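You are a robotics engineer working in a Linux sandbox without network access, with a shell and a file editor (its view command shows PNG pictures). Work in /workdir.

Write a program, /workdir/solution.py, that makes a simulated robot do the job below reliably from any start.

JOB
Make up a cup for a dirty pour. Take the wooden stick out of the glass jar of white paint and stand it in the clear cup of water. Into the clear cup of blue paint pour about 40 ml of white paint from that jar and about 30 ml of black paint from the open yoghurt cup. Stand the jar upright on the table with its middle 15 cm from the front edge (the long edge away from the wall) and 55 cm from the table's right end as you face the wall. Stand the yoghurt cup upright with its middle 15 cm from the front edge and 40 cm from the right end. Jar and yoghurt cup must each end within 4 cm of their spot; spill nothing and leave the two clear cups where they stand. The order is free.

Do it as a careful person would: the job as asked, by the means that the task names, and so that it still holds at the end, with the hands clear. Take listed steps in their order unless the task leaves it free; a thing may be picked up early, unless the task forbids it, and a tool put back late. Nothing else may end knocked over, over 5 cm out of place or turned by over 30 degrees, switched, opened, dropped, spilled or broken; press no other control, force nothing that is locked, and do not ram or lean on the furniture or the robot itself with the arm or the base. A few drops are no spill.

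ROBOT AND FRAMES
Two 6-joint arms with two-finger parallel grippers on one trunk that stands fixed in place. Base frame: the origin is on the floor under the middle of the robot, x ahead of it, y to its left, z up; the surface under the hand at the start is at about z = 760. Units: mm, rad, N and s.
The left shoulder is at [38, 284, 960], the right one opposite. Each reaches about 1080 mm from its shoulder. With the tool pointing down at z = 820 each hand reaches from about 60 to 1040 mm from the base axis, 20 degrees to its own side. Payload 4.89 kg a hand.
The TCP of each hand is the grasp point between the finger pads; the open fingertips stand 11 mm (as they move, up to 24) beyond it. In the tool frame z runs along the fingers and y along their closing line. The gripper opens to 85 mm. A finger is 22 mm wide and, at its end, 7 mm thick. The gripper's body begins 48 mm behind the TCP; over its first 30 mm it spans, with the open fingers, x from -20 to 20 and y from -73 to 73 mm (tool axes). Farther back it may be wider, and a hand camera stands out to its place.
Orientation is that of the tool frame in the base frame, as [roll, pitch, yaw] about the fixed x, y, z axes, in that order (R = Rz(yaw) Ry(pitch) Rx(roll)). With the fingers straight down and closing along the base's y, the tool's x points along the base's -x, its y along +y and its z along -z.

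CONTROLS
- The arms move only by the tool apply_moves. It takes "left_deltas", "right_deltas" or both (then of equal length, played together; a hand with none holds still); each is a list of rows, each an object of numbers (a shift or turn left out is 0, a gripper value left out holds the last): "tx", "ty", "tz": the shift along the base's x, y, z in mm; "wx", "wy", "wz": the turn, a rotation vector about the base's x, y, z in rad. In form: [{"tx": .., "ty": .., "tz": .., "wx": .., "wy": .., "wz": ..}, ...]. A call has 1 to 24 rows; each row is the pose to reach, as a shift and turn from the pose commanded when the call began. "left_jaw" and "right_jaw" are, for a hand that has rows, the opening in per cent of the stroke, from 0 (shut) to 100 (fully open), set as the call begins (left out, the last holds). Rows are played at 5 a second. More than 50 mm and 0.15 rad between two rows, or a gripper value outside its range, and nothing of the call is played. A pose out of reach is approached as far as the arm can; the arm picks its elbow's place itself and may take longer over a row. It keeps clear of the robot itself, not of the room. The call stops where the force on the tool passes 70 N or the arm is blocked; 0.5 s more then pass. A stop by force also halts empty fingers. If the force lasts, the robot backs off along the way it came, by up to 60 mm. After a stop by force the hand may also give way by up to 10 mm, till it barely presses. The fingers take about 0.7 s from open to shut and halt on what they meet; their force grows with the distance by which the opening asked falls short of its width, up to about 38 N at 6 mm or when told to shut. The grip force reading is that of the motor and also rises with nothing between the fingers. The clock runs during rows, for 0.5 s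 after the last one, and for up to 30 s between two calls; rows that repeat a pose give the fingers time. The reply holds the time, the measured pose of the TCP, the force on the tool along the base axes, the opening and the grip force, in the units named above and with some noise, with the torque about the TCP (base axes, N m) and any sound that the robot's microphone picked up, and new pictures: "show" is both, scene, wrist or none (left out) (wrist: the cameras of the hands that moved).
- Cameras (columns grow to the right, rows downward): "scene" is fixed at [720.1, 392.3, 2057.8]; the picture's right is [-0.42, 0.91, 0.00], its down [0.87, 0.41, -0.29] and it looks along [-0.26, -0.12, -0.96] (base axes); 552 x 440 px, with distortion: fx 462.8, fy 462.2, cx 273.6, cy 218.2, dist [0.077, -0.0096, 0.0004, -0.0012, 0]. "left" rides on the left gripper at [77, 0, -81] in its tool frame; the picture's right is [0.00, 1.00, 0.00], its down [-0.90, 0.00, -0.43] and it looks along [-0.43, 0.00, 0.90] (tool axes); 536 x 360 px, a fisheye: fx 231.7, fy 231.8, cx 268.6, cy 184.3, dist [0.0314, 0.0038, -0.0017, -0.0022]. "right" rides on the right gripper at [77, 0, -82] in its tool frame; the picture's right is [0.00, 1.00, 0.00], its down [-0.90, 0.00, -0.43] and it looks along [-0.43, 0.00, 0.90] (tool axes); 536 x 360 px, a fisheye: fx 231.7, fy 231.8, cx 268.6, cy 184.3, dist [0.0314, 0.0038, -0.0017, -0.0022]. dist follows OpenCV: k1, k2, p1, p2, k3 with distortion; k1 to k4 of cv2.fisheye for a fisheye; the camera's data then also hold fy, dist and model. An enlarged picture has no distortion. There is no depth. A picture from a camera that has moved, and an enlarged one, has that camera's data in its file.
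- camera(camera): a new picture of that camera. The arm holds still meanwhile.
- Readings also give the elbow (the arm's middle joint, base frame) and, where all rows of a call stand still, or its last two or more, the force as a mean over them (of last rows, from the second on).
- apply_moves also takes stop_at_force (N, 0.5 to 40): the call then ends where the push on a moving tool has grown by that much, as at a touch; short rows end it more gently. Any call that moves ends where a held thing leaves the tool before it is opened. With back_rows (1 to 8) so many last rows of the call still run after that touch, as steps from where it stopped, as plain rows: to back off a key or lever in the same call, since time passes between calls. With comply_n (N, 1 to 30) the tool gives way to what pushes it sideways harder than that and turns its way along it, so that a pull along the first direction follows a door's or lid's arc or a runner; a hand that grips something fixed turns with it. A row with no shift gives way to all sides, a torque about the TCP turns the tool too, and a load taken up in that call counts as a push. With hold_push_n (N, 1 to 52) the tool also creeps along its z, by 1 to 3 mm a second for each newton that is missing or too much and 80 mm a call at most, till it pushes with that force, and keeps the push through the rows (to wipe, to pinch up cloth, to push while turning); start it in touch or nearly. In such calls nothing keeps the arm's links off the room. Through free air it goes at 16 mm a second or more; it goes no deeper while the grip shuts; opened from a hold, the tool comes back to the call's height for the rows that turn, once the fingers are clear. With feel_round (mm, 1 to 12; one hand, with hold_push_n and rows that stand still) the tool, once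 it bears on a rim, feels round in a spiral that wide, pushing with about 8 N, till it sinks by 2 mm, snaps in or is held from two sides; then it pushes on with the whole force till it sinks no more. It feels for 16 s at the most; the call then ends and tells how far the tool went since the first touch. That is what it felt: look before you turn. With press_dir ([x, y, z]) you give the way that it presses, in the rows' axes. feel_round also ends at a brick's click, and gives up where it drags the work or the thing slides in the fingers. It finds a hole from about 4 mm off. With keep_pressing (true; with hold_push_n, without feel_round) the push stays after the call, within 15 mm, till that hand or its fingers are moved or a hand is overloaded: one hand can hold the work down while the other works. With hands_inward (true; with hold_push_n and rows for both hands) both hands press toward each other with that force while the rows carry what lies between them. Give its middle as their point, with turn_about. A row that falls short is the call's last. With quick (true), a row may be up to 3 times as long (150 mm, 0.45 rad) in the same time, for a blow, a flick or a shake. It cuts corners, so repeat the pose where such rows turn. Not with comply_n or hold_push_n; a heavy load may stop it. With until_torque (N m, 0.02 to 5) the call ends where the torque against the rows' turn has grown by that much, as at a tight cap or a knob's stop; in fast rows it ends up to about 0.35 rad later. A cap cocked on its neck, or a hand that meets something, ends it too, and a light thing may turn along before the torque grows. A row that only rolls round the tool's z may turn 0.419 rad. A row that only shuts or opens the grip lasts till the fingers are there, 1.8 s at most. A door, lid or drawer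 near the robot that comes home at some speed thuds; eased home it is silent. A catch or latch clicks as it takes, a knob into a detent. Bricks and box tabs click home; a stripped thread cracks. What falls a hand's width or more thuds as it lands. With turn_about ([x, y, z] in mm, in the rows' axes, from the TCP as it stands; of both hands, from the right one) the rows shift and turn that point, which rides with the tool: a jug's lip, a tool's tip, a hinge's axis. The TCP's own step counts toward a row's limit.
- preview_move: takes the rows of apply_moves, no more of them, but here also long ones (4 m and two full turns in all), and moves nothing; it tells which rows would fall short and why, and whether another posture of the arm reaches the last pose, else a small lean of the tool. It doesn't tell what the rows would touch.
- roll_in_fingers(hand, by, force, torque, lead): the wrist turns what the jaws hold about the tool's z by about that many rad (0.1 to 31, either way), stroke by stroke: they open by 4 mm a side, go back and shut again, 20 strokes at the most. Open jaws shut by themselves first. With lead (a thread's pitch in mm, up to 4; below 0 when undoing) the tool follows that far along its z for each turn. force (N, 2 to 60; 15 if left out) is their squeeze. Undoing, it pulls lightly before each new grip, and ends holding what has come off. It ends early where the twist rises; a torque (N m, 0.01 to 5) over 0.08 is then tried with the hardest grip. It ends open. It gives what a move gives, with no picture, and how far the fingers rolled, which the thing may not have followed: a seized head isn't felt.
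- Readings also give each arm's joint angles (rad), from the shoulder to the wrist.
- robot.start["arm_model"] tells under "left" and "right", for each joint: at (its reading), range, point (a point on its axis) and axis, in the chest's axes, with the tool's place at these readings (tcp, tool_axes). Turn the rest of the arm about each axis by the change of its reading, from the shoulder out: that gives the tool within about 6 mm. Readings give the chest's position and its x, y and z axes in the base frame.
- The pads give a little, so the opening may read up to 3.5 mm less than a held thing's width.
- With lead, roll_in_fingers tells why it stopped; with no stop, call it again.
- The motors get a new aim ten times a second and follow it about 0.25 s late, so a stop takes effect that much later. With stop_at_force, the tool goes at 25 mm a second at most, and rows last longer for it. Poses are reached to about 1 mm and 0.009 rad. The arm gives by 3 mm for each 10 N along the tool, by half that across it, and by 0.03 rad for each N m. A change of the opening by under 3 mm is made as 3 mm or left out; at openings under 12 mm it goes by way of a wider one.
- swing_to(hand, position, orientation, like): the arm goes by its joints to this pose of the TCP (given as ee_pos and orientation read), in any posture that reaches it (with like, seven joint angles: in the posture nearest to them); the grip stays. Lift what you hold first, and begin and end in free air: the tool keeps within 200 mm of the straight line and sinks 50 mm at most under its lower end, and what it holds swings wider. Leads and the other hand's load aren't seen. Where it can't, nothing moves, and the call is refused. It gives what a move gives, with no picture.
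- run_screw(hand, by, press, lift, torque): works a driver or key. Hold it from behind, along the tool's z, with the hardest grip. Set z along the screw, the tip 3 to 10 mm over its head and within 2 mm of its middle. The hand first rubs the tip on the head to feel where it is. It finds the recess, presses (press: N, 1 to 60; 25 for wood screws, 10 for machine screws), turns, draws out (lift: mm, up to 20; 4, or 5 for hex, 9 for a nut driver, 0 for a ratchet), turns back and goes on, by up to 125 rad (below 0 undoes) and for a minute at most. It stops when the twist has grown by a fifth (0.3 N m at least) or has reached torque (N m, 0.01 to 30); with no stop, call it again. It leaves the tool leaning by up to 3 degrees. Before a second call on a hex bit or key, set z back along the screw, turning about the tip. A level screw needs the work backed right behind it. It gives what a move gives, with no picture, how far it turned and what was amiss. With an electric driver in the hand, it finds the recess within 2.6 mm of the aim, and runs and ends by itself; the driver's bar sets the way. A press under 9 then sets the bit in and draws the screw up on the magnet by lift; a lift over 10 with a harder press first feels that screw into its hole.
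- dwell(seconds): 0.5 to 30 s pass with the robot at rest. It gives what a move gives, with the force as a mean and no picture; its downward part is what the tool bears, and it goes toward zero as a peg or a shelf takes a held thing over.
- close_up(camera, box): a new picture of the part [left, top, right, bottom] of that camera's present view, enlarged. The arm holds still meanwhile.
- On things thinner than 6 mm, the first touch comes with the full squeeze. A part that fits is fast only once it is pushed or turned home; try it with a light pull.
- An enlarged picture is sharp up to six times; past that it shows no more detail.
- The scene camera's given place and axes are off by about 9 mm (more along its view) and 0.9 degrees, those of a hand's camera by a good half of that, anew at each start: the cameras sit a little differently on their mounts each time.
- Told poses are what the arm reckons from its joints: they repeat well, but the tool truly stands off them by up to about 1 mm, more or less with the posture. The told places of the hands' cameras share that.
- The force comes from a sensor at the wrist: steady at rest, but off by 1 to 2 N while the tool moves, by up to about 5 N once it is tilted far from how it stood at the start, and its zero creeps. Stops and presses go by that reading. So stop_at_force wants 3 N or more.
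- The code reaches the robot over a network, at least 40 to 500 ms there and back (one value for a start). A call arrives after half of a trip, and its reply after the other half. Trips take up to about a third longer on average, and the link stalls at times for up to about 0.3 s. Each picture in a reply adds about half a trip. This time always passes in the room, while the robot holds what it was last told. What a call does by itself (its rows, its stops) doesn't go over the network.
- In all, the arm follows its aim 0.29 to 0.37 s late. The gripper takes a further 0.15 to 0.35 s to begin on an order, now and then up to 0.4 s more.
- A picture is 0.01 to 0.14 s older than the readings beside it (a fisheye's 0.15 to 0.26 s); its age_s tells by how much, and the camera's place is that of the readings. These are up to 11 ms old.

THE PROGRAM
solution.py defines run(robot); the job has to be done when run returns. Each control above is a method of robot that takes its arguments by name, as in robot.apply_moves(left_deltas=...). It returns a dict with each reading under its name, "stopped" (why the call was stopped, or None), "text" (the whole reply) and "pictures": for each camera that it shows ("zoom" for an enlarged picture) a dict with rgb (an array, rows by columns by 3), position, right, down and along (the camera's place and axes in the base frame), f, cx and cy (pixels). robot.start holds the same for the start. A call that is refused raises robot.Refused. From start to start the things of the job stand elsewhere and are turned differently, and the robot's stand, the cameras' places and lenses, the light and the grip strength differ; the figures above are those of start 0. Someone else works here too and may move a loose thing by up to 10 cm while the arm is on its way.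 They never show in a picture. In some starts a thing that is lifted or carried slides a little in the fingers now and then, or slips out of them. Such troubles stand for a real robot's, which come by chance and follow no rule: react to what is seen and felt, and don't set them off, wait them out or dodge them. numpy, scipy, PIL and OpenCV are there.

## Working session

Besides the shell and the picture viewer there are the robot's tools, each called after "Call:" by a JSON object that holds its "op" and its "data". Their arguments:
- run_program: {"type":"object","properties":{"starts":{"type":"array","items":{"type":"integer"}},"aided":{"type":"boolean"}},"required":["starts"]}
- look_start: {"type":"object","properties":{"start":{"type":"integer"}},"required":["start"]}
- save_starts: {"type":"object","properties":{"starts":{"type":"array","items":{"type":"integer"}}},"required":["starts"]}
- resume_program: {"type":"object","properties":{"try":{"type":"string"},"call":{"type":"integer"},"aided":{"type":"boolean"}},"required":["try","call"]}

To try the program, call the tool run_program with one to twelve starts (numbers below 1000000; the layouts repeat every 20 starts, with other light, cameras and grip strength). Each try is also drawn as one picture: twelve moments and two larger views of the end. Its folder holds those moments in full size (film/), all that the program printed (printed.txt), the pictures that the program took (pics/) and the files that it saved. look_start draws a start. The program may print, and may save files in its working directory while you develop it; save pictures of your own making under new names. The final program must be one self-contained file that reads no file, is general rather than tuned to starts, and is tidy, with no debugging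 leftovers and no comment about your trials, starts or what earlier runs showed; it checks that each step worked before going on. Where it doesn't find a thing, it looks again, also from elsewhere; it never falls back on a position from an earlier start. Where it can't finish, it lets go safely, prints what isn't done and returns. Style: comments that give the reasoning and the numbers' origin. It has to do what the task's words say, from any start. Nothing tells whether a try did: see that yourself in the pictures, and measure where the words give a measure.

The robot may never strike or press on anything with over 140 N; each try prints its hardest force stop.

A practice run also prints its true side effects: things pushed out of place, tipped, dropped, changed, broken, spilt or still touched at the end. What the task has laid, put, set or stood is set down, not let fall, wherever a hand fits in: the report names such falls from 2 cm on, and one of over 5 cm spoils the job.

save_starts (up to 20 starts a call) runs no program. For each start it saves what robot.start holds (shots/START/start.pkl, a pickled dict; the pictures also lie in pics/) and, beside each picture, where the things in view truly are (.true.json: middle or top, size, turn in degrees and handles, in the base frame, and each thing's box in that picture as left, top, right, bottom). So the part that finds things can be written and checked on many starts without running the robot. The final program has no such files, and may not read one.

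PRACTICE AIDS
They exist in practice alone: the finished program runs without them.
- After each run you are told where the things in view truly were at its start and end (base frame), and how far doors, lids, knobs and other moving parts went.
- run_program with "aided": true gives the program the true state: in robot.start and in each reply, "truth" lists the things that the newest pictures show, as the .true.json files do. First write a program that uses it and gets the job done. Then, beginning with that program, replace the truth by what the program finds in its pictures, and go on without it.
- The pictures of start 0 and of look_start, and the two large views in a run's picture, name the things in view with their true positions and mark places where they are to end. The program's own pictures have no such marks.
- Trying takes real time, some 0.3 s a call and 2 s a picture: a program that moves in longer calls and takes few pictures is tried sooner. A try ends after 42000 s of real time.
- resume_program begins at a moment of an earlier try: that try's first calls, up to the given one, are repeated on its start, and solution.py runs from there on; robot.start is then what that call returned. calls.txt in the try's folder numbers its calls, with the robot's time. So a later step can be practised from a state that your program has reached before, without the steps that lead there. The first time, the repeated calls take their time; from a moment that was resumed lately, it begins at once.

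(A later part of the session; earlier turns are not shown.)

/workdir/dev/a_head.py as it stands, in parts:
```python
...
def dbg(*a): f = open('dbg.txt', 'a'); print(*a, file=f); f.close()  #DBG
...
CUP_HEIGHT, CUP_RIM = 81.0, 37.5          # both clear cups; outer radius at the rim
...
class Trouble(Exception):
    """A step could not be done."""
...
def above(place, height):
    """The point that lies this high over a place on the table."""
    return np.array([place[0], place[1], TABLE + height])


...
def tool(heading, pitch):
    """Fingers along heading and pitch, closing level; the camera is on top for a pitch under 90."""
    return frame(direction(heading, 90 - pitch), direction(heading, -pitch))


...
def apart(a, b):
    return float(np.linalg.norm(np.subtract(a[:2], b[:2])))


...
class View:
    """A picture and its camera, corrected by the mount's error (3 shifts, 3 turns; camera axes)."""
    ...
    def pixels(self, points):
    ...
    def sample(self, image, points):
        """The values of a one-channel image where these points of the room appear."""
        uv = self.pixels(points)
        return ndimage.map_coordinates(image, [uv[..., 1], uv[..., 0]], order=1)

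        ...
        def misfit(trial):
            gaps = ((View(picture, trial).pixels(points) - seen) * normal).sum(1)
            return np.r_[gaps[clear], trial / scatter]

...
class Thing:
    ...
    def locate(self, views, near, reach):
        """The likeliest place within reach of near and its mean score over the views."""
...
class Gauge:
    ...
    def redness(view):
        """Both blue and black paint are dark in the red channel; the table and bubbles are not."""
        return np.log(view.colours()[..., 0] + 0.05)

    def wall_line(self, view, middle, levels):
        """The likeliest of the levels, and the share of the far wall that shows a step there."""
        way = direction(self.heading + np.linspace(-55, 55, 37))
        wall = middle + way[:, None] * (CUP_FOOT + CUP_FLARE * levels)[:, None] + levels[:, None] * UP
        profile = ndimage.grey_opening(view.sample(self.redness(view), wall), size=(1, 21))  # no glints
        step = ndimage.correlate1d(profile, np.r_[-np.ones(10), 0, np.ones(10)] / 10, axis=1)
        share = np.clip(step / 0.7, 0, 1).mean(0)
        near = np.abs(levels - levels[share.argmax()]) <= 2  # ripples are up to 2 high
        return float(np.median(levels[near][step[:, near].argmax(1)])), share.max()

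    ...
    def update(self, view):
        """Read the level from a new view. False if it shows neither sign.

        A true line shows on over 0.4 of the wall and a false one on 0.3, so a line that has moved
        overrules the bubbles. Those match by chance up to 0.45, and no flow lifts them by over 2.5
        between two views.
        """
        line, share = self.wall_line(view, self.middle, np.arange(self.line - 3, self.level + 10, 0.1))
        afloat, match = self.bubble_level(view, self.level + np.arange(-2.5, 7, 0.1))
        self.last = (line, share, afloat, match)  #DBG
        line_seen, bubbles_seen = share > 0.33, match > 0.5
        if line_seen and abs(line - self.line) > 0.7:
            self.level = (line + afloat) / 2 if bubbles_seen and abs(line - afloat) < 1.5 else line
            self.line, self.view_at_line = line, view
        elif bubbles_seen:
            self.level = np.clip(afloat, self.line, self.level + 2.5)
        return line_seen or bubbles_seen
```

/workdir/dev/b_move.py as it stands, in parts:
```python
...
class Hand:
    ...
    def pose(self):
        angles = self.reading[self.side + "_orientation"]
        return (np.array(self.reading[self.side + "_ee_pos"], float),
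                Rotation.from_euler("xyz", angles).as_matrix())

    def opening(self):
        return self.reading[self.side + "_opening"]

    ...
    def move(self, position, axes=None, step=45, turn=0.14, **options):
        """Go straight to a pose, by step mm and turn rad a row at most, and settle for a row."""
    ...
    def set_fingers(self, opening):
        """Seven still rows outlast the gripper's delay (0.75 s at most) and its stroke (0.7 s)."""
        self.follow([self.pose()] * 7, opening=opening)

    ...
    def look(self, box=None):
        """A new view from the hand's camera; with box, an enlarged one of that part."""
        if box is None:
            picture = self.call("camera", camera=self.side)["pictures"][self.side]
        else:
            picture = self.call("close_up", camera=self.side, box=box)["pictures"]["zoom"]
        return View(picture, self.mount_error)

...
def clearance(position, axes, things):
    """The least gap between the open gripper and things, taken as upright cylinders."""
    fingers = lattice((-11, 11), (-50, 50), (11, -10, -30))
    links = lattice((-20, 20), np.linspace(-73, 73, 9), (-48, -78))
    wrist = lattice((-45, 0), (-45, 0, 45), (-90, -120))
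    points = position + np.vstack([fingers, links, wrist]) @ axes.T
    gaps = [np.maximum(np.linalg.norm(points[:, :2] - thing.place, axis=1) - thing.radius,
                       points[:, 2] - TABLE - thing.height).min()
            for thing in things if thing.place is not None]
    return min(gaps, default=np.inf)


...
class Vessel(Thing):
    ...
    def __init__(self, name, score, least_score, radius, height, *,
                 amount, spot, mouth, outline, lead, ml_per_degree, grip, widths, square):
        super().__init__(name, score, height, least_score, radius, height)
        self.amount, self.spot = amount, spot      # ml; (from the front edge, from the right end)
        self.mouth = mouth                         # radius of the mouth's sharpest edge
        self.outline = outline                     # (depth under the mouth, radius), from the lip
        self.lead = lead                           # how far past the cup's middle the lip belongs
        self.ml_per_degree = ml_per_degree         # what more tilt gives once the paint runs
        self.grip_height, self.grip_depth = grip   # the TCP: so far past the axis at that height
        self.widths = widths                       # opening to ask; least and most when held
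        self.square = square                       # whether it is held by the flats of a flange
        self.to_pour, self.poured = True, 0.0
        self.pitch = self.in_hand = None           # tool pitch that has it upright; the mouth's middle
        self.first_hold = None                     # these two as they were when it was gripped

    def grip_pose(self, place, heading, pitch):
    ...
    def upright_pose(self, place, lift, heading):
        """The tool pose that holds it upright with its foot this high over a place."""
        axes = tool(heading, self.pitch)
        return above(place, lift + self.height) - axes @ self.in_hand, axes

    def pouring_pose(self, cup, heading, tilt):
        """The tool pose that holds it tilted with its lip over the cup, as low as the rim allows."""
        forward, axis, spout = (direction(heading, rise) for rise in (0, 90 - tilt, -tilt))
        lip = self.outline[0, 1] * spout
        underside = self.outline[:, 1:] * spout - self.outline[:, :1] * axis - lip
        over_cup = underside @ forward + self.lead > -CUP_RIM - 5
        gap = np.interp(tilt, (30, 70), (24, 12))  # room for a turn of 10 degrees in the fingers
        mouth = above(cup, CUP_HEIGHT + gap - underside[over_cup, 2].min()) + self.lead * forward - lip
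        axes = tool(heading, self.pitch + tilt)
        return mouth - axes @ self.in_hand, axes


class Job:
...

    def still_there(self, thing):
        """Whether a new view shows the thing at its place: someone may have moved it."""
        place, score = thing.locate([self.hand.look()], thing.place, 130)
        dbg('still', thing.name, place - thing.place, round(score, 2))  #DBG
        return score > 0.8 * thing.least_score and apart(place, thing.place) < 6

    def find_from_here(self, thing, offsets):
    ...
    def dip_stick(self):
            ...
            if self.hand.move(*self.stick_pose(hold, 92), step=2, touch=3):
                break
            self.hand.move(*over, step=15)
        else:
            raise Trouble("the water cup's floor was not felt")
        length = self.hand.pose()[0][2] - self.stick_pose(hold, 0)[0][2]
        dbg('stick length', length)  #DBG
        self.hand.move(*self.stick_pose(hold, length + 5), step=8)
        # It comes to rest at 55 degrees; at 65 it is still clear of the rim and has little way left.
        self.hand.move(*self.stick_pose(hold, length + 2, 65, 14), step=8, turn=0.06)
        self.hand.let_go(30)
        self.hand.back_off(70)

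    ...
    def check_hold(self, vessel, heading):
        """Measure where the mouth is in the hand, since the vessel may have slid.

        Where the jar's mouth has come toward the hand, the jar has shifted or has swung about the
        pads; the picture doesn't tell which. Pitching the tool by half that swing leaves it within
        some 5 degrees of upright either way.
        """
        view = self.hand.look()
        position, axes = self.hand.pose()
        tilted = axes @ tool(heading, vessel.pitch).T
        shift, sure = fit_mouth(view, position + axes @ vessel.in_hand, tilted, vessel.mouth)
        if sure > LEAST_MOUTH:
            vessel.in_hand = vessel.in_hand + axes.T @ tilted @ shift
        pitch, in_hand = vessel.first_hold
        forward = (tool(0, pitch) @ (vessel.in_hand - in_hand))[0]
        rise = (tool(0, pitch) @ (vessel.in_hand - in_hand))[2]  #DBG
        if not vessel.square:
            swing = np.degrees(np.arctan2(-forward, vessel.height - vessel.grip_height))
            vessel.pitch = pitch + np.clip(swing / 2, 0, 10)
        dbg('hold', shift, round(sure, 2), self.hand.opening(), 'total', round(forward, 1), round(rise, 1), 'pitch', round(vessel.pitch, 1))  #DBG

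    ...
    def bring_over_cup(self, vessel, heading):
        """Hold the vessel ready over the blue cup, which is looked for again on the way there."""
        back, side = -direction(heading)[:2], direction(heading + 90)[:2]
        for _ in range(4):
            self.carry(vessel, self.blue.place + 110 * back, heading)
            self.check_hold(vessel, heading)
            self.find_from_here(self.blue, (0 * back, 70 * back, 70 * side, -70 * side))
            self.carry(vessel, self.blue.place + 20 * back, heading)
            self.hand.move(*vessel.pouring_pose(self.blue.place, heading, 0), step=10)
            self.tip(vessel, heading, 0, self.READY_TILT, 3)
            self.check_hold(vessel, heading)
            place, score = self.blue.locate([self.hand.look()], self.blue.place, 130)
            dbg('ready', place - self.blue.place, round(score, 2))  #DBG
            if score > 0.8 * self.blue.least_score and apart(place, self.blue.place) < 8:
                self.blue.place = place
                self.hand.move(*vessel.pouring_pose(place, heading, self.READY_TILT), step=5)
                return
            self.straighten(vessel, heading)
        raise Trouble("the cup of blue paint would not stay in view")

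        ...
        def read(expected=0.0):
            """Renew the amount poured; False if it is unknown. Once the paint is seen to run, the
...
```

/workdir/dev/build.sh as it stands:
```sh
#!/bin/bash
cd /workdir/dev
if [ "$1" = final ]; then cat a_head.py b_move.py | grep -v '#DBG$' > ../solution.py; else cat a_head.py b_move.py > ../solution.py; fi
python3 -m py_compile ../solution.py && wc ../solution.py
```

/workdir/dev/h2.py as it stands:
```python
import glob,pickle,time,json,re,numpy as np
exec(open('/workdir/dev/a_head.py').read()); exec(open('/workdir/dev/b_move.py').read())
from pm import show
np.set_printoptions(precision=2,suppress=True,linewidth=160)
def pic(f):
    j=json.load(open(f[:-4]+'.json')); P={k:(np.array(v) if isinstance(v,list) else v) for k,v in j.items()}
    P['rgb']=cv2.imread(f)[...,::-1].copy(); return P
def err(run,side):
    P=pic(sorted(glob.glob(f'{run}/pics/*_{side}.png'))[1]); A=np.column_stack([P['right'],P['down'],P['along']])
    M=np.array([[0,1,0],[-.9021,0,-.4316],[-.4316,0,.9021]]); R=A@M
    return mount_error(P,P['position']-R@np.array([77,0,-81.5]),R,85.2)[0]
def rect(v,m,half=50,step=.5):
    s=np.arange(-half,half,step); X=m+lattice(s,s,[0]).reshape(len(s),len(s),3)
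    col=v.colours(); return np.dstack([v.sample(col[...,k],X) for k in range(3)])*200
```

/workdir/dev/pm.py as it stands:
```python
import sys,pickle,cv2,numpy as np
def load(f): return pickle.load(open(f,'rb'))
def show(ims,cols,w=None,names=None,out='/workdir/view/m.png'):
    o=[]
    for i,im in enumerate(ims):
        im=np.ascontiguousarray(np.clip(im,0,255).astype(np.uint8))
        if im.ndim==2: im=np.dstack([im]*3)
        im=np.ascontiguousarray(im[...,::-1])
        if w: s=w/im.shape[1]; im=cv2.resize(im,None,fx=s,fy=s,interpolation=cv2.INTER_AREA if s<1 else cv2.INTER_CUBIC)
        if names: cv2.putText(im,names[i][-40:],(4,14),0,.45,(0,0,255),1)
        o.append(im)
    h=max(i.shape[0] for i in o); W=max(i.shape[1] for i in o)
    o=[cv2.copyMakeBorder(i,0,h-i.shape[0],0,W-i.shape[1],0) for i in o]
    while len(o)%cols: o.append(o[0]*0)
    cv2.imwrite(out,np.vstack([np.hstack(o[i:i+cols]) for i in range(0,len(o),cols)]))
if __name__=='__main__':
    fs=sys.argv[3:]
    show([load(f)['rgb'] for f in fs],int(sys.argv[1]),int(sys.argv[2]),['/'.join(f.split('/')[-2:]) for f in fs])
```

```bash
cd /workdir; grep -vE "^  t " runs/031_start64/dbg.txt | cut -c1-130
```

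```text
mount [-1.9  4.3  1.4] 1.0
mount [1.3 3.6 2.2] 1.0
corner 0.8361156005859375 0.9770687239510671
corner (array([ 327.1, -552.7,  760. ]), np.float64(0.0))
survey [('cup of blue paint', array([ 615.2, -203.2]), 0.55), ('cup of water', array([524.6, 161.1]), 0.85), ('jar', array([792.7,
close cup of water [524.4 160.6] 0.95
close jar [792.7  90.2] 0.92
stick [ -3.3 -21.5 261.8  58.9  47.4] 0.97
INJECT draw
still jar [-16.3 -61.8] 0.17
close cup of water [524.5 160.6] 0.95
close jar [793.4  90.6] 0.83
close jar [792.9  90. ] 0.86
stick [ -3.7 -21.2 263.1  58.5  47. ] 0.95
still jar [0.3 0.1] 0.72
grip 1.7 13.7
INJECT dip
held stick [-0.6 -2.4] [0.9599999785423279, 0.5799999833106995]
held stick [-0.6 -0.5] [0.9800000190734863, 0.9900000095367432]
held stick [-1.1 -0.7] [0.9300000071525574, 0.47999998927116394]
here cup of water [-70.9  59.7] 0.76
held stick [-0.5 -1.1] [0.9300000071525574, 0.6100000143051147]
here cup of water [ 0.2 -0.7] 0.85
STOP 95.7 [523.3 159.7 893.5] stopped in row 21 (right hand): the force on the tool changed by as much as was asked; the
stick length 106.49524068770893
close cup of water [524.7 160.8] 0.69
stick [ -0.5 -32.8 270.   54.5  46. ] 1.01
close cup of blue paint [ 615.5 -203.9] 0.59
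close yoghurt cup [900.9  63.9] 0.9
INJECT take
flats [np.float64(65.81195396678373), np.float64(12.514084530272086)] 84.1630192485279
approach (np.float64(82.1630192485279), 49) 38.15075043262728
still yoghurt cup [59.5 69.5] 0.91
close cup of blue paint [ 615.5 -203.7] 0.59
close yoghurt cup [900.7  63.9] 0.84
close yoghurt cup [900.6  64. ] 0.9
flats [np.float64(55.86222266458748), np.float64(56.581273281442755)] 56.22174797301511
approach (np.float64(71.22174797301511), 49) 15.573692529389405
still yoghurt cup [ 0.3 -0.2] 0.93
at [ 0.5 -0.6 -2.5] 0.77
grip 63.3 9.5
INJECT pour
PREVIEW right hand would fall short: row 12 (row 12: joint 3 at its end (1 is at the shoulder); short by 3.0 mm and 0.07 rad; no c
PREVIEW right hand would fall short: row 12 (row 12: joint 3 at its end (1 is at the shoulder); short by 7.0 mm and 0.175 rad; no 
pour 75 110
hold [-0.2  0.1 -3.8] 0.77 62.7 total 0.1 -3.8 pitch 49
here cup of blue paint [   2.7 -120.5] 0.08
here cup of blue paint [-70.2 -66.1] 0.34
here cup of blue paint [ -72.2 -126. ] 0.08
here cup of blue paint [ 23.1 -94.5] 0.05
approach (70, 49) 115.63948256229293
hold [0.  0.3 1.1] 0.77 62.7 total 0.3 -2.8 pitch 49
STOP 171.9 [ 477.8 -149.6  810.5] stopped in row 11 (right hand): the force on the tool changed by as much as was asked; the
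touch True [-0.1 -0.2 -2.5]
close cup of blue paint [ 615.4 -203.8] 0.49
close cup of blue paint [ 615.7 -203.9] 0.59
close yoghurt cup [ 477.1 -152.7] 0.84
flats [np.float64(63.18880078079047), np.float64(62.63019061696047)] 62.909495698875475
approach (np.float64(60.909495698875475), 49) 43.75391152217611
still yoghurt cup [0.1 0.5] 0.86
at [ 0.2  0.1 -0.2] 0.77
grip 62.4 9.0
INJECT pour
PREVIEW right hand would fall short: row 12 (row 12: joint 3 at its end (1 is at the shoulder); short by 3.0 mm and 0.07 rad; no c
PREVIEW right hand would fall short: row 12 (row 12: joint 3 at its end (1 is at the shoulder); short by 7.0 mm and 0.175 rad; no 
pour 75 110
hold [ 0.1 -0.7 -3.4] 0.77 61.9 total -0.7 -3.4 pitch 49
here cup of blue paint [   3.9 -116.9] 0.08
here cup of blue paint [-70.4 -65.6] 0.36
hold [-0.1 -0.4  0.9] 0.77 61.9 total -1.1 -2.4 pitch 49
ready [0.4 1. ] 0.68
still cup of blue paint [-0.4 -0.8] 0.65
gauge [-0.4 -0.3] 31.7 0.84
  settled 41.8 31.0
approach (70, 49) 38.1262932853669
hold [0.3 1.  0.4] 0.77 62.4 total -0.1 -2.0 pitch 49
STOP 277.4 [ 478.  -149.1  810.1] stopped in row 11 (right hand): the force on the tool changed by as much as was asked; the
touch True [ 0.3  0.4 -2.2]
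close yoghurt cup [ 477.4 -152.5] 0.9
close cup of blue paint [ 615.9 -203.2] 0.61
close jar [793.   90.1] 0.94
INJECT take
approach (50, 49) 95.81961499507443
still jar [60.8 70.1] 0.65
close cup of blue paint [ 615.7 -203.5] 0.61
close jar [793.   90.6] 0.78
close jar [792.9  90.3] 0.94
approach (50, 49) 147.50117481053658
still jar [0.8 0.1] 0.85
at [ 0.3 -1.5 -0.8] 0.56
grip 64.4 19.7
INJECT pour
pour 65 110
hold [-1.5 -0.  -1.2] 0.52 64.4 total -0.7 -1.2 pitch 49.6
here cup of blue paint [64.6 70.2] 0.35
here cup of blue paint [64.2 70.7] 0.27
here cup of blue paint [64.6 70.5] 0.3
here cup of blue paint [64.8 70.4] 0.36
hold [ 0.2 -0.2 -0.4] 0.56 64.4 total -0.7 -1.7 pitch 49.7
ready [ 0.1 -1. ] 0.67
still cup of blue paint [-0.1  0.3] 0.67
gauge [-0.4 -0.3] 41.7 0.7
  settled 55.2 40.1
approach (70, np.float64(49.662426110456636)) 36.23616427763818
hold [-0.3 -0.7 -0.9] 0.48 64.4 total -1.5 -2.6 pitch 50.4
STOP 422.8 [477.8  -1.8 813.5] stopped in row 12 (right hand): the force on the tool changed by as much as was asked; the
touch True [ 0.4 -0.2 -1.8]
close jar [476.9  -0.9] 0.58
close yoghurt cup [ 477.4 -152.6] 0.91
```

```bash
cd /workdir; python3 - <<'E'
def edit(path, pairs):
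    s=open(path).read()
    for a,b in pairs:
        assert s.count(a)==1,(s.count(a),a)
        s=s.replace(a,b)
    open(path,'w').write(s)
edit('dev/b_move.py',[
('''    def still_there(self, thing):
        """Whether a new view shows the thing at its place: someone may have moved it."""
        place, score = thing.locate([self.hand.look()], thing.place, 130)
        dbg('still', thing.name, place - thing.place, round(score, 2))  #DBG
        return score > 0.8 * thing.least_score and apart(place, thing.place) < 6
''','''    def glance(self, thing):
        """Where one new view shows the thing, or None. That view may slant, so it may score less."""
        place, score = thing.locate([self.hand.look()], thing.place, 130)
        dbg('glance', thing.name, place - thing.place, round(score, 2))  #DBG
        return place if score > 0.8 * thing.least_score else None

    def still_there(self, thing):
        """Whether a new view shows the thing at its place: someone may have moved it."""
        place = self.glance(thing)
        return place is not None and apart(place, thing.place) < 6
'''),
('''            place, score = thing.locate([self.hand.look()], thing.place, 130)
            dbg('here', thing.name, place - thing.place, round(score, 2))  #DBG
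            if score > thing.least_score:
''','''            place = self.glance(thing)
            if place is not None:
'''),
('''            place, score = self.blue.locate([self.hand.look()], self.blue.place, 130)
            dbg('ready', place - self.blue.place, round(score, 2))  #DBG
            if score > 0.8 * self.blue.least_score and apart(place, self.blue.place) < 8:
''','''            place = self.glance(self.blue)
            if place is not None and apart(place, self.blue.place) < 8:
'''),
('''        """Fingers along''' if False else '''        self.pitch = self.in_hand = None           # tool pitch that has it upright; the mouth's middle
        self.first_hold = None                     # these two as they were when it was gripped
''','''        self.pitch = None                          # the tool's pitch that has it upright
        self.in_hand = None                        # the mouth's middle in the tool frame
        self.first_hold = None                     # these two as they were when it was gripped
'''),
('''        """The tool pose that holds it tilted with its lip over the cup, as low as the rim allows."""
''','''        """The tool pose that holds it tilted, its lip over the cup and as low as the rim allows."""
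'''),
('''        mouth = above(cup, CUP_HEIGHT + gap - underside[over_cup, 2].min()) + self.lead * forward - lip
''','''        lip_height = CUP_HEIGHT + gap - underside[over_cup, 2].min()
        mouth = above(cup, lip_height) + self.lead * forward - lip
'''),
('''        # It comes to rest at 55 degrees; at 65 it is still clear of the rim and has little way left.
''','''        # It comes to rest at 55 degrees; at 65 it is still clear of the rim, with little way left.
'''),
])
edit('dev/a_head.py',[
('''        profile = ndimage.grey_opening(view.sample(self.redness(view), wall), size=(1, 21))  # no glints
''','''        profile = view.sample(self.redness(view), wall)
        profile = ndimage.grey_opening(profile, size=(1, 21))  # takes out the glints
'''),
('''        line, share = self.wall_line(view, self.middle, np.arange(self.line - 3, self.level + 10, 0.1))
''','''        levels = np.arange(self.line - 3, self.level + 10, 0.1)
        line, share = self.wall_line(view, self.middle, levels)
'''),
])
E
dev/build.sh final; awk 'length>102 {print FILENAME": "FNR": "length}' solution.py; grep -nE "dbg|DBG|open\(|TEST|self\.last|trial|\bstarts?\b" solution.py
python3 - <<'E'
import ast,collections,builtins
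t=ast.parse(open('/workdir/solution.py').read())
loads=collections.Counter(n.id for n in ast.walk(t) if isinstance(n,ast.Name) and isinstance(n.ctx,ast.Load))
attrs=collections.Counter(n.attr for n in ast.walk(t) if isinstance(n,ast.Attribute) and isinstance(n.ctx,ast.Load))
for f in ast.walk(t):
    if isinstance(f,ast.FunctionDef):
        st={n.id for n in ast.walk(f) if isinstance(n,ast.Name) and isinstance(n.ctx,ast.Store)}|{a.arg for a in f.args.args+f.args.kwonlyargs}
        ld={n.id for n in ast.walk(f) if isinstance(n,ast.Name) and isinstance(n.ctx,ast.Load)}
        if st-ld-{'_','self'}: print('unused in',f.name,st-ld-{'_','self'})
        if not loads[f.name] and not attrs[f.name] and f.name not in('run','__init__'): print('unused def',f.name)
top={n.id for s in t.body if isinstance(s,ast.Assign) for n in ast.walk(s) if isinstance(n,ast.Name) and isinstance(n.ctx,ast.Store)}
print('unused consts',[n for n in top if not loads[n]])
print('unused attrs',{n.attr for n in ast.walk(t) if isinstance(n,ast.Attribute) and isinstance(n.ctx,ast.Store)}-set(attrs))
E
```

```text
 1158  7370 59205 ../solution.py
solution.py: 876: 103
187:        def misfit(trial):
188:            gaps = ((View(picture, trial).pixels(points) - seen) * normal).sum(1)
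189:            return np.r_[gaps[clear], trial / scatter]
509:        self.reading = dict(robot.start)
530:    def rows(self, poses, start):
531:        """Poses as the shifts and turns from start that the controls take."""
532:        rows = [np.r_[position - start[0], Rotation.from_matrix(axes @ start[1].T).as_rotvec()]
537:    def follow(self, poses, start=None, opening=None, touch=None):
542:        start = start or self.pose()
545:            stopped = self.call("apply_moves", **self.rows(part, start), **options)["stopped"]
550:            start = part[-1]
970:        self.hand.follow(poses[1:], start=poses[0])
1000:        the stream has broken it starts again only with a gush of some 7 ml, so a pour that is
unused in set_down {'touched'}
unused consts []
unused attrs set()
```

```bash
cd /workdir; sed -n '/^class Job/,$p' solution.py
```

```text
class Job:
    PARK = np.array([380.0, 560.0, 1120.0])  # the left hand, out of the right one's way
    # Stands for the survey, from the table's corner; the first four cover the middle of its reach.
    STANDS = ((290, 270), (520, 330), (480, 560), (210, 670),
              (230, 480), (250, 80), (520, 110), (640, 500), (420, 760), (200, 820))
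    # Pairs of close views, from a thing's place. They keep it off the fingers, give the stick
    # its depth, and the second pair sees round the ceiling lamps' glare on a liquid.
    CLOSE_VIEWS = (((-65, -40), (35, -40)), ((-30, -90), (-10, 10)))
    READY_TILT = 30                          # neither vessel runs at 30 unless three quarters full

    def __init__(self, robot):
        self.hand, self.watcher = Hand(robot, "right"), Hand(robot, "left")
        self.corner = self.table_heading = None
        self.stick_in_jar = True  # till it is known to be elsewhere
        cup = {"radius": CUP_RIM, "height": CUP_HEIGHT}
        self.blue = Thing("cup of blue paint", blue_score, circle_height=33, least_score=0.35, **cup)
        self.water = Thing("cup of water", water_score, circle_height=45, least_score=0.25, **cup)
        # The white paint clings to the jar's neck and falls 13 behind the lip, hence the lead.
        self.jar = Vessel(
            "jar", jar_score, least_score=0.42, radius=32.5, height=84,
            amount=40, spot=(150, 550), mouth=27,
            outline=np.array([(0, 24)] + [(d, 28 if d < 17 else 32.5) for d in range(85)]),
            lead=7, ml_per_degree=4.0, grip=(52, -1), widths=(50, 60, 68), square=False)
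        # The yoghurt cup is thin and gives: 58 asks for a squeeze of only 10 to 17 N. It is taken
        # deep in the fingers, so that its flange may slide by 25 and still be held.
        self.yoghurt = Vessel(
            "yoghurt cup", yoghurt_score, least_score=0.5, radius=39, height=56,
            amount=30, spot=(150, 400), mouth=26.8,
            outline=np.array([(d, 33 if d < 3 else 28) for d in range(57)]),
            lead=9, ml_per_degree=2.0, grip=(54, 5), widths=(58, 59.3, 67), square=True)
        self.things = (self.blue, self.water, self.jar, self.yoghurt)

    def on_table(self, from_front, from_right):
        turn = self.table_heading
        return (self.corner + from_front * direction(turn) + from_right * direction(turn + 90))[:2]

    # -------------------------------------------------------------------------------- looking

    def get_ready(self):
        """Calibrate both hand cameras over the table's front strip, find its corner, look round."""
        for hand, side in ((self.watcher, 1), (self.hand, -1)):
            for x, y in ((420, 330), (480, 260), (380, 400), (520, 420)):
                picture = hand.look_down((x, side * y), 400, heading=180).picture
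                hand.mount_error, edges_seen = mount_error(picture, *hand.pose(), hand.opening())
                table = hand is self.watcher or table_corner(View(picture, hand.mount_error))
                if edges_seen > 0.7 and table:  # a fit to one finger alone gives 0.6
                    break
            else:
                raise Trouble("the table's edges or the fingers could not be made out")
        self.corner, self.table_heading = table
        self.watcher.move(self.PARK, tool(180, 90))
        self.survey(self.things)

    def survey(self, things):
        """Note the likeliest place of each thing, from more stands while one is missing."""
        best = dict.fromkeys(things, 0.0)
        for count, stand in enumerate(self.STANDS, 1):
            view = self.hand.look_down(self.on_table(*stand), 370)
            for thing in things:
                place, score = thing.locate([view], view.position, 300)
                if score > max(best[thing], thing.least_score):
                    thing.place, best[thing] = place, score
            if count >= 4 and all(best[thing] > thing.least_score + 0.1 for thing in things):
                break

    def look_closely(self, thing, offsets):
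        """Two close views of a thing, renewing its place; None if it isn't near that.

        Someone may have moved it by 100, so it is sought within 130. After a shift of over 25 the
        views are taken again, from right over it.
        """
        for _ in range(3):
            views = [self.hand.look_down(thing.place + offset, 290) for offset in offsets]
            place, score = thing.locate(views, thing.place, 130)
            if score < thing.least_score:
                return None
            shift, thing.place = apart(place, thing.place), place
            if shift < 25:
                return views
        return None

    def find(self, thing):
        """Close views of a thing where it stands now, searching the table anew if need be."""
        self.hand.rise(180)
        for searched in (False, True):
            if searched:
                thing.place = None
                self.survey([thing])
            for offsets in self.CLOSE_VIEWS if thing.place is not None else ():
                views = self.look_closely(thing, offsets)
                if views:
                    return views
        raise Trouble(f"the {thing.name} was not found")

    def glance(self, thing):
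        """Where one new view shows the thing, or None. That view may slant, so it may score less."""
        place, score = thing.locate([self.hand.look()], thing.place, 130)
        return place if score > 0.8 * thing.least_score else None

    def still_there(self, thing):
        """Whether a new view shows the thing at its place: someone may have moved it."""
        place = self.glance(thing)
        return place is not None and apart(place, thing.place) < 6

    def find_from_here(self, thing, offsets):
        """Renew a cup's place with the hand full, and tell by how much that has changed.

        The hand shifts by the offsets, keeping its height, for as long as the cup doesn't show.
        """
        here = self.hand.pose()[0]
        for x, y in offsets:
            if x or y:
                self.hand.move(here + (x, y, 0), step=20)
            place = self.glance(thing)
            if place is not None:
                shift, thing.place = apart(place, thing.place), place
                return shift
        raise Trouble(f"the {thing.name} was not found")

    def post_watcher(self, target, distance, heading, dip, half):
        """Aim the left camera at a point, from that heading and dip degrees up. Returns the box,
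        half pixels to each side of the point, to enlarge."""
        position, axes = camera_pose(target, distance, heading, 180 - dip - CAMERA_LEAN)
        self.watcher.move(above(position, 320), axes)
        self.watcher.move(position, axes)
        column, row = map(int, self.watcher.look().pixels(target))
        return [column - half, row - half, column + half, row + half]

    def park_watcher(self):
        self.watcher.rise(300)
        self.watcher.move(self.PARK, tool(180, 90))

    # ---------------------------------------------------------------------------------- stick

    def find_stick(self, vessel, rim_radius):
        """The top end and direction of the stick if it stands in this vessel, else None."""
        stick = fit_stick(self.find(vessel), above(vessel.place, vessel.height), rim_radius)
        if stick is None:
            views = self.look_closely(vessel, self.CLOSE_VIEWS[1])
            stick = views and fit_stick(views, above(vessel.place, vessel.height), rim_radius)
        return stick

    def draw_stick(self, top, along):
        """Pinch the stick's end by its faces and pull it out along itself. True if it came."""
        lean = np.degrees(np.arctan2(along[1], along[0]))
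        axes = frame(direction((lean + 25) % 180 + 65), -along)  # across it, in the wrist's range
        self.hand.move(top + 70 * along, axes, opening=34)
        if not self.still_there(self.jar):
            return False
        self.hand.move(top - 10 * along, step=15)  # the fingertips stay 12 short of the jar's rim
        if not self.hand.grip(0, 0.7, 9):
            self.hand.let_go(34)
            self.hand.back_off(80)
            return False
        self.stick_in_jar = False
        self.hand.move(top + 110 * along, step=10)  # 94 of it were inside
        return True

    def stick_pose(self, hold, length, rise=90, back=0):
        """The tool pose that has the stick, if it were this long past the fingertips, standing on
        the water cup's floor (3 thick). It rises at that angle from so far behind the middle."""
        shift, turn = hold
        across = 180 if turn > -5 else 90  # so that the hand leans toward its shoulder, in reach
        along = direction(across + 90, rise)
        unturn = Rotation.from_euler("y", -turn, degrees=True).as_matrix()
        axes = frame(direction(across), -along) @ unturn
        foot = above(self.water.place, 3) - back * direction(across + 90)
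        return foot + length * along - axes @ (shift, 0, FINGERTIPS), axes

    def stick_hold(self):
        """The stick's shift and turn in the fingers, as the other hand's camera sees them.

        If no view shows it, it is taken to sit as it was pinched, and the touch has to tell.
        """
        position, axes = self.hand.pose()
        for heading in (90, 110, 75):
            box = self.post_watcher(position + 70 * axes[:, 2], 300, heading, dip=40, half=70)
            hold = fit_held_stick(self.watcher.look(box), position, axes)
            if hold:
                break
        self.park_watcher()
        return hold or (0, 0)

    def dip_stick(self):
        """Lower the stick to the water cup's floor, lean it to the rim and let it go.

        A turn of 15 degrees in the fingers would make it miss the cup. So its hold is measured
        first, and it is let go only once it has felt the floor.
        """
        over_cup = 235, 75, 28  # its tip is then over the cup's middle, 20 or more over the rim
        for _ in range(4):
            self.hand.move(*self.stick_pose((0, 0), *over_cup), step=25, turn=0.12)
            hold = self.stick_hold()
            if self.find_from_here(self.water, ((0, 0), (-50, 0), (0, -60), (50, 0), (0, 60))) > 15:
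                continue  # the cup has been moved
            over, inside = self.stick_pose(hold, *over_cup), self.stick_pose(hold, 142)
            if not self.hand.reaches([over, inside]):
                raise Trouble("the cup of water is out of reach")
            self.hand.move(*over, step=25, turn=0.1)
            self.hand.move(*inside, step=15)
            # Of its 140, 106 are past the fingertips, and up to 130 if it has slid.
            if self.hand.move(*self.stick_pose(hold, 92), step=2, touch=3):
                break
            self.hand.move(*over, step=15)
        else:
            raise Trouble("the water cup's floor was not felt")
        length = self.hand.pose()[0][2] - self.stick_pose(hold, 0)[0][2]
        self.hand.move(*self.stick_pose(hold, length + 5), step=8)
        # It comes to rest at 55 degrees; at 65 it is still clear of the rim, with little way left.
        self.hand.move(*self.stick_pose(hold, length + 2, 65, 14), step=8, turn=0.06)
        self.hand.let_go(30)
        self.hand.back_off(70)

    def stand_stick(self):
        """Bring the stick over to the water, anew if it falls back, till it is seen to stand there."""
        for _ in range(5):
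            self.find(self.water)
            stick = self.find_stick(self.jar, 24)
            if stick is None:
                raise Trouble("the stick was not found in the jar")
            self.stick_in_jar = True
            try:
                if not self.draw_stick(*stick):
                    continue
                self.dip_stick()
            except Trouble as trouble:
                print(f"The stick: {trouble}.")
                self.clear_hand()
            self.hand.let_go()
            if self.find_stick(self.water, CUP_RIM - 2.5):
                return
        raise Trouble("the stick could not be brought over")

    # -------------------------------------------------------------------------------- vessels

    def best_approach(self, vessel, place, choices):
        """The first (heading, pitch) that the arm reaches with 8 of room, else the roomiest."""
        others = [thing for thing in self.things if thing is not vessel]

        def room(choice):
            return min(8, clearance(*vessel.grip_pose(place, *choice), others))

        for choice in sorted(choices, key=room, reverse=True):
            position, axes = vessel.grip_pose(place, *choice)
            if self.hand.reaches([(position - 100 * axes[:, 2], axes), (position, axes)]):
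                return choice
        raise Trouble(f"the {vessel.name} or its spot is out of reach")

    def take(self, vessel, views):
        """Grip a vessel from behind and lift it. False if it wasn't where it had been seen.

        The fingers slant down by 50 degrees: the wrist then stays over all that stands about, the
        camera looks into the mouth, and tilting the hand further forward pours.
        """
        headings = (50, 65, 35, 80, 95, 110)
        if vessel.square:
            flats = [flange_heading(view, above(vessel.place, vessel.height)) for view in views]
            flat = np.degrees(np.angle(np.exp(4j * np.radians(flats)).sum())) / 4
            flat = (flat - 25) % 90 + 25
            headings = flat + np.array([-2, 5, -10, 15, -20, 25, -30])  # a skew cup turns in the grip
        choices = [(heading, pitch) for heading in headings for pitch in (49, 42)]
        heading, vessel.pitch = self.best_approach(vessel, vessel.place, choices)
        position, axes = vessel.grip_pose(vessel.place, heading, vessel.pitch)
        before = position - 100 * axes[:, 2]
        self.hand.move(before + 70 * UP, axes, opening=STROKE)
        self.hand.move(before)
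        if not self.still_there(vessel):
            return False
        self.hand.move(position, axes, step=15)
        mouth = above(vessel.place, vessel.height)
        shift, sure = fit_mouth(self.hand.look(), mouth, np.eye(3), vessel.mouth)
        if sure < LEAST_MOUTH or np.linalg.norm(shift[:2]) > 7 or not self.hand.grip(*vessel.widths):
            self.hand.let_go()
            self.hand.back_off(100)
            return False
        vessel.in_hand = axes.T @ (mouth + shift * (1, 1, 0) - position)
        vessel.first_hold = vessel.pitch, vessel.in_hand
        self.hand.move(position + OVERHEAD * UP - 15 * direction(heading), step=10)
        return True

    def check_hold(self, vessel, heading):
        """Measure where the mouth is in the hand, since the vessel may have slid.

        Where the jar's mouth has come toward the hand, the jar has shifted or has swung about the
        pads; the picture doesn't tell which. Pitching the tool by half that swing leaves it within
        some 5 degrees of upright either way.
        """
        view = self.hand.look()
        position, axes = self.hand.pose()
        tilted = axes @ tool(heading, vessel.pitch).T
        shift, sure = fit_mouth(view, position + axes @ vessel.in_hand, tilted, vessel.mouth)
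        if sure > LEAST_MOUTH:
            vessel.in_hand = vessel.in_hand + axes.T @ tilted @ shift
        pitch, in_hand = vessel.first_hold
        forward = (tool(0, pitch) @ (vessel.in_hand - in_hand))[0]
        if not vessel.square:
            swing = np.degrees(np.arctan2(-forward, vessel.height - vessel.grip_height))
            vessel.pitch = pitch + np.clip(swing / 2, 0, 10)

    def carry(self, vessel, place, heading):
        """Bring the vessel over a place, upright and at 100 mm a second so that it doesn't slop."""
        self.hand.move(*vessel.upright_pose(place, OVERHEAD, heading), step=20, turn=0.06)

    def tip(self, vessel, heading, old, new, rate):
        """Change the tilt over the blue cup, by rate degrees a row at most."""
        count = int(abs(new - old) / rate) + 1
        poses = [vessel.pouring_pose(self.blue.place, heading, tilt)
                 for tilt in np.linspace(old, new, count + 1)]
        self.hand.follow(poses[1:], start=poses[0])

    def bring_over_cup(self, vessel, heading):
        """Hold the vessel ready over the blue cup, which is looked for again on the way there."""
        back, side = -direction(heading)[:2], direction(heading + 90)[:2]
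        for _ in range(4):
            self.carry(vessel, self.blue.place + 110 * back, heading)
            self.check_hold(vessel, heading)
            self.find_from_here(self.blue, (0 * back, 70 * back, 70 * side, -70 * side))
            self.carry(vessel, self.blue.place + 20 * back, heading)
            self.hand.move(*vessel.pouring_pose(self.blue.place, heading, 0), step=10)
            self.tip(vessel, heading, 0, self.READY_TILT, 3)
            self.check_hold(vessel, heading)
            place = self.glance(self.blue)
            if place is not None and apart(place, self.blue.place) < 8:
                self.blue.place = place
                self.hand.move(*vessel.pouring_pose(place, heading, self.READY_TILT), step=5)
                return
            self.straighten(vessel, heading)
        raise Trouble("the cup of blue paint would not stay in view")

    def straighten(self, vessel, heading):
        """Come up from the cup, with the vessel upright."""
        self.carry(vessel, self.hand.pose()[0], heading)

    def meter(self, vessel, heading, most_tilt, box):
        """Tilt on in small steps, reading the level after each, until the amount is in the cup.

        The paint is thick and lags: after a step it runs on for some 2.5 s. So a step asks for only
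        0.6 of what will be missing then, and the vessel is tipped back 0.7 s of flow early. Once
        the stream has broken it starts again only with a gush of some 7 ml, so a pour that is
        nearly there then ends.
        """
        untouched = not (self.jar.poured or self.yoghurt.poured)
        gauge = Gauge(self.watcher.look(box), self.blue.place, untouched)
        before = cup_volume(gauge.level) - vessel.poured

        def read(expected=0.0):
            """Renew the amount poured; False if it is unknown. Once the paint is seen to run, the
            ml expected from the tilt stand in for a level that two views don't show."""
            if not any(gauge.update(self.watcher.look(box)) for _ in range(2)):
                if vessel.poured < 3:
                    return False
                gauge.level += expected / (cup_volume(gauge.level + 1) - cup_volume(gauge.level))
            self.blue.circle_height = gauge.line
            vessel.poured = cup_volume(gauge.level) - before
            return True

        tilt = self.READY_TILT
        for _ in range(3):  # a pour that falls short is topped up
            if not read():
                raise Trouble("the level in the blue cup could not be read")
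            if vessel.poured > ENOUGH * vessel.amount or tilt >= most_tilt:
                return
            tilt, flow = max(self.READY_TILT, tilt - 2), 0.0
            self.tip(vessel, heading, self.READY_TILT, tilt, 2)
            try:
                while tilt < most_tilt and vessel.poured + 0.7 * flow < vessel.amount:
                    had, then = vessel.poured, self.hand.reading["t"]
                    missing = vessel.amount + 2 - had - 2.5 * flow  # 2 over, so as not to creep up
                    step = np.clip(0.6 * missing / vessel.ml_per_degree, 0, 1.5)
                    self.tip(vessel, heading, tilt, tilt + step, 3)
                    tilt += step
                    if not read((2.5 * flow + step * vessel.ml_per_degree) / 2):
                        break
                    flow = max(0.0, (vessel.poured - had) / (self.hand.reading["t"] - then))
                    if flow < 0.1 and vessel.poured > ENOUGH * vessel.amount:
                        break
            finally:
                if self.hand.held_width is not None:
                    self.tip(vessel, heading, tilt, self.READY_TILT, 7)
            self.hand.call("dwell", seconds=2)
        read()

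    def pouring_heading(self, vessel):
        """The heading along which the arm can tilt the vessel furthest over the cup, and how far."""
        for most_tilt in (110, 100, 90, 80):
            for heading in (65, 55, 75, 45, 85):
                if self.hand.reaches([vessel.pouring_pose(self.blue.place, heading, tilt)
                                      for tilt in range(0, most_tilt + 1, 10)]):
                    return heading, most_tilt
        raise Trouble("the cup of blue paint is out of reach")

    def pour(self, vessel):
        """Pour the vessel's amount into the blue cup, and come up with it upright."""
        heading, most_tilt = self.pouring_heading(vessel)
        self.bring_over_cup(vessel, heading)
        try:
            # From here the camera sees under the vessel, and its hand is over the stick. A box of
            # 90 pixels is enlarged six times, the most that stays sharp.
            box = self.post_watcher(above(self.blue.place, 45), 370, heading=122, dip=26, half=45)
            if not self.still_there(self.blue):
                raise Trouble("the cup of blue paint was moved")
            self.meter(vessel, heading, most_tilt, box)
            vessel.to_pour = False
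            self.tip(vessel, heading, self.READY_TILT, 0, 3)  # its last drips go into the cup
            self.hand.call("dwell", seconds=3)
        finally:
            self.park_watcher()
            if self.hand.held_width is not None:
                self.straighten(vessel, heading)

    def free_place(self, vessel):
        """The vessel's spot, or up to 20 beside it where a neighbour leaves under 20 of room."""
        shifts = lattice(range(-20, 21, 2), range(-20, 21, 2))
        shifts = shifts[np.linalg.norm(shifts, axis=1) <= 20]
        places = self.on_table(*vessel.spot) + shifts
        gaps = [np.linalg.norm(places - thing.place, axis=1) - thing.radius - vessel.radius
                for thing in self.things if thing is not vessel and thing.place is not None]
        room = np.min(gaps, axis=0, initial=20)
        return places[np.argmax(room - 0.1 * np.linalg.norm(shifts, axis=1))]

    def set_down(self, vessel, place):
        """Lower the vessel until it bears on the table, and only then let go."""
        choices = [(heading, vessel.pitch) for heading in (70, 55, 85, 40, 100, 115)]
        heading, _ = self.best_approach(vessel, place, choices)
        self.carry(vessel, place, heading)
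        self.check_hold(vessel, heading)
        self.hand.move(*vessel.upright_pose(place, 15, heading), step=15)
        touched = self.hand.move(*vessel.upright_pose(place, -15, heading), step=2, touch=4)
        self.hand.let_go()
        vessel.place = place
        self.hand.back_off(100)

    def use(self, vessel):
        """Pour from a vessel and stand it on its spot, taking it anew while either is left to do."""
        for _ in range(6):
            if vessel.to_pour:
                self.find(self.blue)
            views = self.find(vessel)
            if not vessel.to_pour and apart(vessel.place, self.on_table(*vessel.spot)) < 28:
                return  # 40 are allowed, and the table's corner is known to within 8
            try:
                if not self.take(vessel, views):
                    continue
                try:
                    if vessel.to_pour:
                        self.pour(vessel)
                finally:
                    if self.hand.held_width is not None:
                        self.set_down(vessel, self.free_place(vessel))
            except Trouble as trouble:
                print(f"The {vessel.name}: {trouble}.")
                if isinstance(trouble, Slipped):
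                    vessel.place = self.hand.pose()[0][:2]
                self.clear_hand()
                vessel.to_pour = vessel.to_pour and vessel.poured < ENOUGH * vessel.amount
        raise Trouble("it failed time and again")

    def clear_hand(self):
        """After a mishap: lower what is still held till it bears, let go and draw away."""
        if self.hand.held_width is not None:
            self.hand.held_width = None
            self.hand.move(above(self.hand.pose()[0], 20), step=5, touch=4)
        self.hand.let_go()
        self.hand.back_off(100)

    def attempt(self, task, step, *arguments):
        """Do a step of the job; where it can't be done, say so and free the hand. True if done."""
        try:
            step(*arguments)
            return True
        except (Trouble, self.hand.robot.Refused) as trouble:
            print(f"Not done: {task} ({trouble}).")
        with suppress(Trouble, self.hand.robot.Refused):
            self.clear_hand()
        return False


def run(robot):
    job = Job(robot)
    if not job.attempt("the whole job", job.get_ready):
        return
    job.attempt("standing the stick in the water", job.stand_stick)
    vessels = [job.yoghurt, job.jar]  # black first: its level is hard to see once white is in
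    if job.stick_in_jar:
        print("Not done: pouring from the jar and moving it, since the stick may be in it.")
        vessels.remove(job.jar)
    vessels = [vessel for vessel in vessels
               if job.attempt(f"pouring from the {vessel.name} and placing it", job.use, vessel)]
    for vessel in vessels[:-1]:  # someone may have moved it while the hand was at the other
        if not job.attempt(f"placing the {vessel.name}", job.use, vessel):
            vessels.remove(vessel)
    job.attempt("raising the hand", job.hand.rise, 250)
    for vessel in vessels:
        off = apart(vessel.place, job.on_table(*vessel.spot))
        verdict = "Done" if abs(vessel.poured / vessel.amount - 1) < 0.25 else "Not done as asked"
        print(f"{verdict}: {vessel.poured:.0f} ml of {vessel.amount} poured from the {vessel.name}, "
              f"which stands {off:.0f} mm from its spot.")
```

```bash
cd /workdir; python3 - <<'E'
def edit(path, pairs):
    s=open(path).read()
    for a,b in pairs:
        assert s.count(a)==1,(s.count(a),a)
        s=s.replace(a,b)
    open(path,'w').write(s)
edit('dev/b_move.py',[
('''        touched = self.hand.move(*vessel.upright_pose(place, -15, heading), step=2, touch=4)
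        dbg('touch', touched, self.hand.pose()[0] - vessel.upright_pose(place, 0, heading)[0])  #DBG
''','''        if not self.hand.move(*vessel.upright_pose(place, -15, heading), step=2, touch=4):
            raise Trouble("the table was not felt under it")
        dbg('touch', self.hand.pose()[0] - vessel.upright_pose(place, 0, heading)[0])  #DBG
'''),
('''        over_cup = 235, 75, 28  # its tip is then over the cup's middle, 20 or more over the rim
''','''        over_cup = 235, 75, 28  # length, rise, back: its tip is over the middle, 20 over the rim
'''),
('''        """Bring the stick over to the water, anew if it falls back, till it is seen to stand there."""
''','''        """Bring the stick over to the water, anew if it falls back, till it is seen there."""
'''),
('''        pitch, in_hand = vessel.first_hold
        forward = (tool(0, pitch) @ (vessel.in_hand - in_hand))[0]
        rise = (tool(0, pitch) @ (vessel.in_hand - in_hand))[2]  #DBG
        if not vessel.square:
''','''        if not vessel.square:
            pitch, in_hand = vessel.first_hold
            forward = (tool(0, pitch) @ (vessel.in_hand - in_hand))[0]
'''),
("""self.hand.opening(), 'total', round(forward, 1), round(rise, 1), 'pitch',""","""self.hand.opening(), 'pitch',"""),
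('''            flat = np.degrees(np.angle(np.exp(4j * np.radians(flats)).sum())) / 4
            flat = (flat - 25) % 90 + 25
''','''            flat = np.degrees(np.angle(np.exp(4j * np.radians(flats)).sum())) / 4  # mean, modulo 90
            flat = (flat - 25) % 90 + 25  # the one that the arm reaches best
'''),
('''        """Seven still rows outlast''','''        """Seven still rows outlast'''),
('''    """The least gap between the open gripper and things, taken as upright cylinders."""
''','''    """The least gap between points of the open gripper and things, taken as upright cylinders."""
'''),
])
edit('dev/a_head.py',[
('''        def misfit(trial):
            gaps = ((View(picture, trial).pixels(points) - seen) * normal).sum(1)
            return np.r_[gaps[clear], trial / scatter]
''','''        def misfit(guess):
            gaps = ((View(picture, guess).pixels(points) - seen) * normal).sum(1)
            return np.r_[gaps[clear], guess / scatter]
'''),
])
E
dev/build.sh final; awk 'length>102 {print FILENAME": "FNR": "length}' solution.py; grep -nE "dbg|DBG|open\(|TEST|self\.last|trial|truth" solution.py; sed -n 1,32p solution.py; cp solution.py dev/sol_final1.py; md5sum solution.py; grep -n "def err" -A12 dev/h2.py
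```

```text
 1159  7389 59330 ../solution.py
"""Make up a cup for a dirty pour.

The right hand does the work: it stands the stick in the water, then takes the yoghurt cup and the
jar in turn, pours from each and stands it on its spot. The left hand only lends its camera: it
checks how the stick sits in the fingers, and it watches the level in the blue cup from the side.
The rise of that level gives the millilitres.

Lengths are in mm and angles in degrees. A heading counts from the base's x toward its y, a pitch
from level downward. The robot's figures are from its data sheet, and the sizes of the things are
measured in enlarged pictures. Where things stand is found by the hand's camera alone.
"""
from contextlib import suppress

import cv2
import numpy as np
from scipy import ndimage
from scipy.optimize import least_squares
from scipy.spatial.transform import Rotation

UP = np.array([0.0, 0.0, 1.0])
TABLE = 760.0                             # the height of its top
SHOULDER, REACH = np.array([38.0, -284.0, 960.0]), 1120.0  # of the right arm, with 40 to spare
STROKE = 85.0                             # the gripper's widest opening
CAMERA_AT = np.array([77.0, 0.0, -81.5])  # a hand's camera in the tool frame
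CAMERA_LEAN = 25.6                        # it looks this much past the fingers' direction
FINGERTIPS = 24.0                         # how far the shut fingers end past the TCP
CUP_HEIGHT, CUP_RIM = 81.0, 37.5          # both clear cups; outer radius at the rim
CUP_FOOT, CUP_FLARE = 24.3, 0.133         # their inner radius at the table, and its gain per mm
LEAST_MOUTH = 0.33                        # a mouth's outline scores 0.43 to 0.77, by the light
ENOUGH = 0.9                              # a pour that stops at this share is not started again
OVERHEAD = 130.0                          # clears all that stands about; the stick is tallest, 124

2796eed7e87aff820b16a0e3e2e4e11f  solution.py
8:def err(run,side):
9-    P=pic(sorted(glob.glob(f'{run}/pics/*_{side}.png'))[1]); A=np.column_stack([P['right'],P['down'],P['along']])
10-    M=np.array([[0,1,0],[-.9021,0,-.4316],[-.4316,0,.9021]]); R=A@M
11-    return mount_error(P,P['position']-R@np.array([77,0,-81.5]),R,85.2)[0]
12-def rect(v,m,half=50,step=.5):
13-    s=np.arange(-half,half,step); X=m+lattice(s,s,[0]).reshape(len(s),len(s),3)
14-    col=v.colours(); return np.dstack([v.sample(col[...,k],X) for k in range(3)])*200
```

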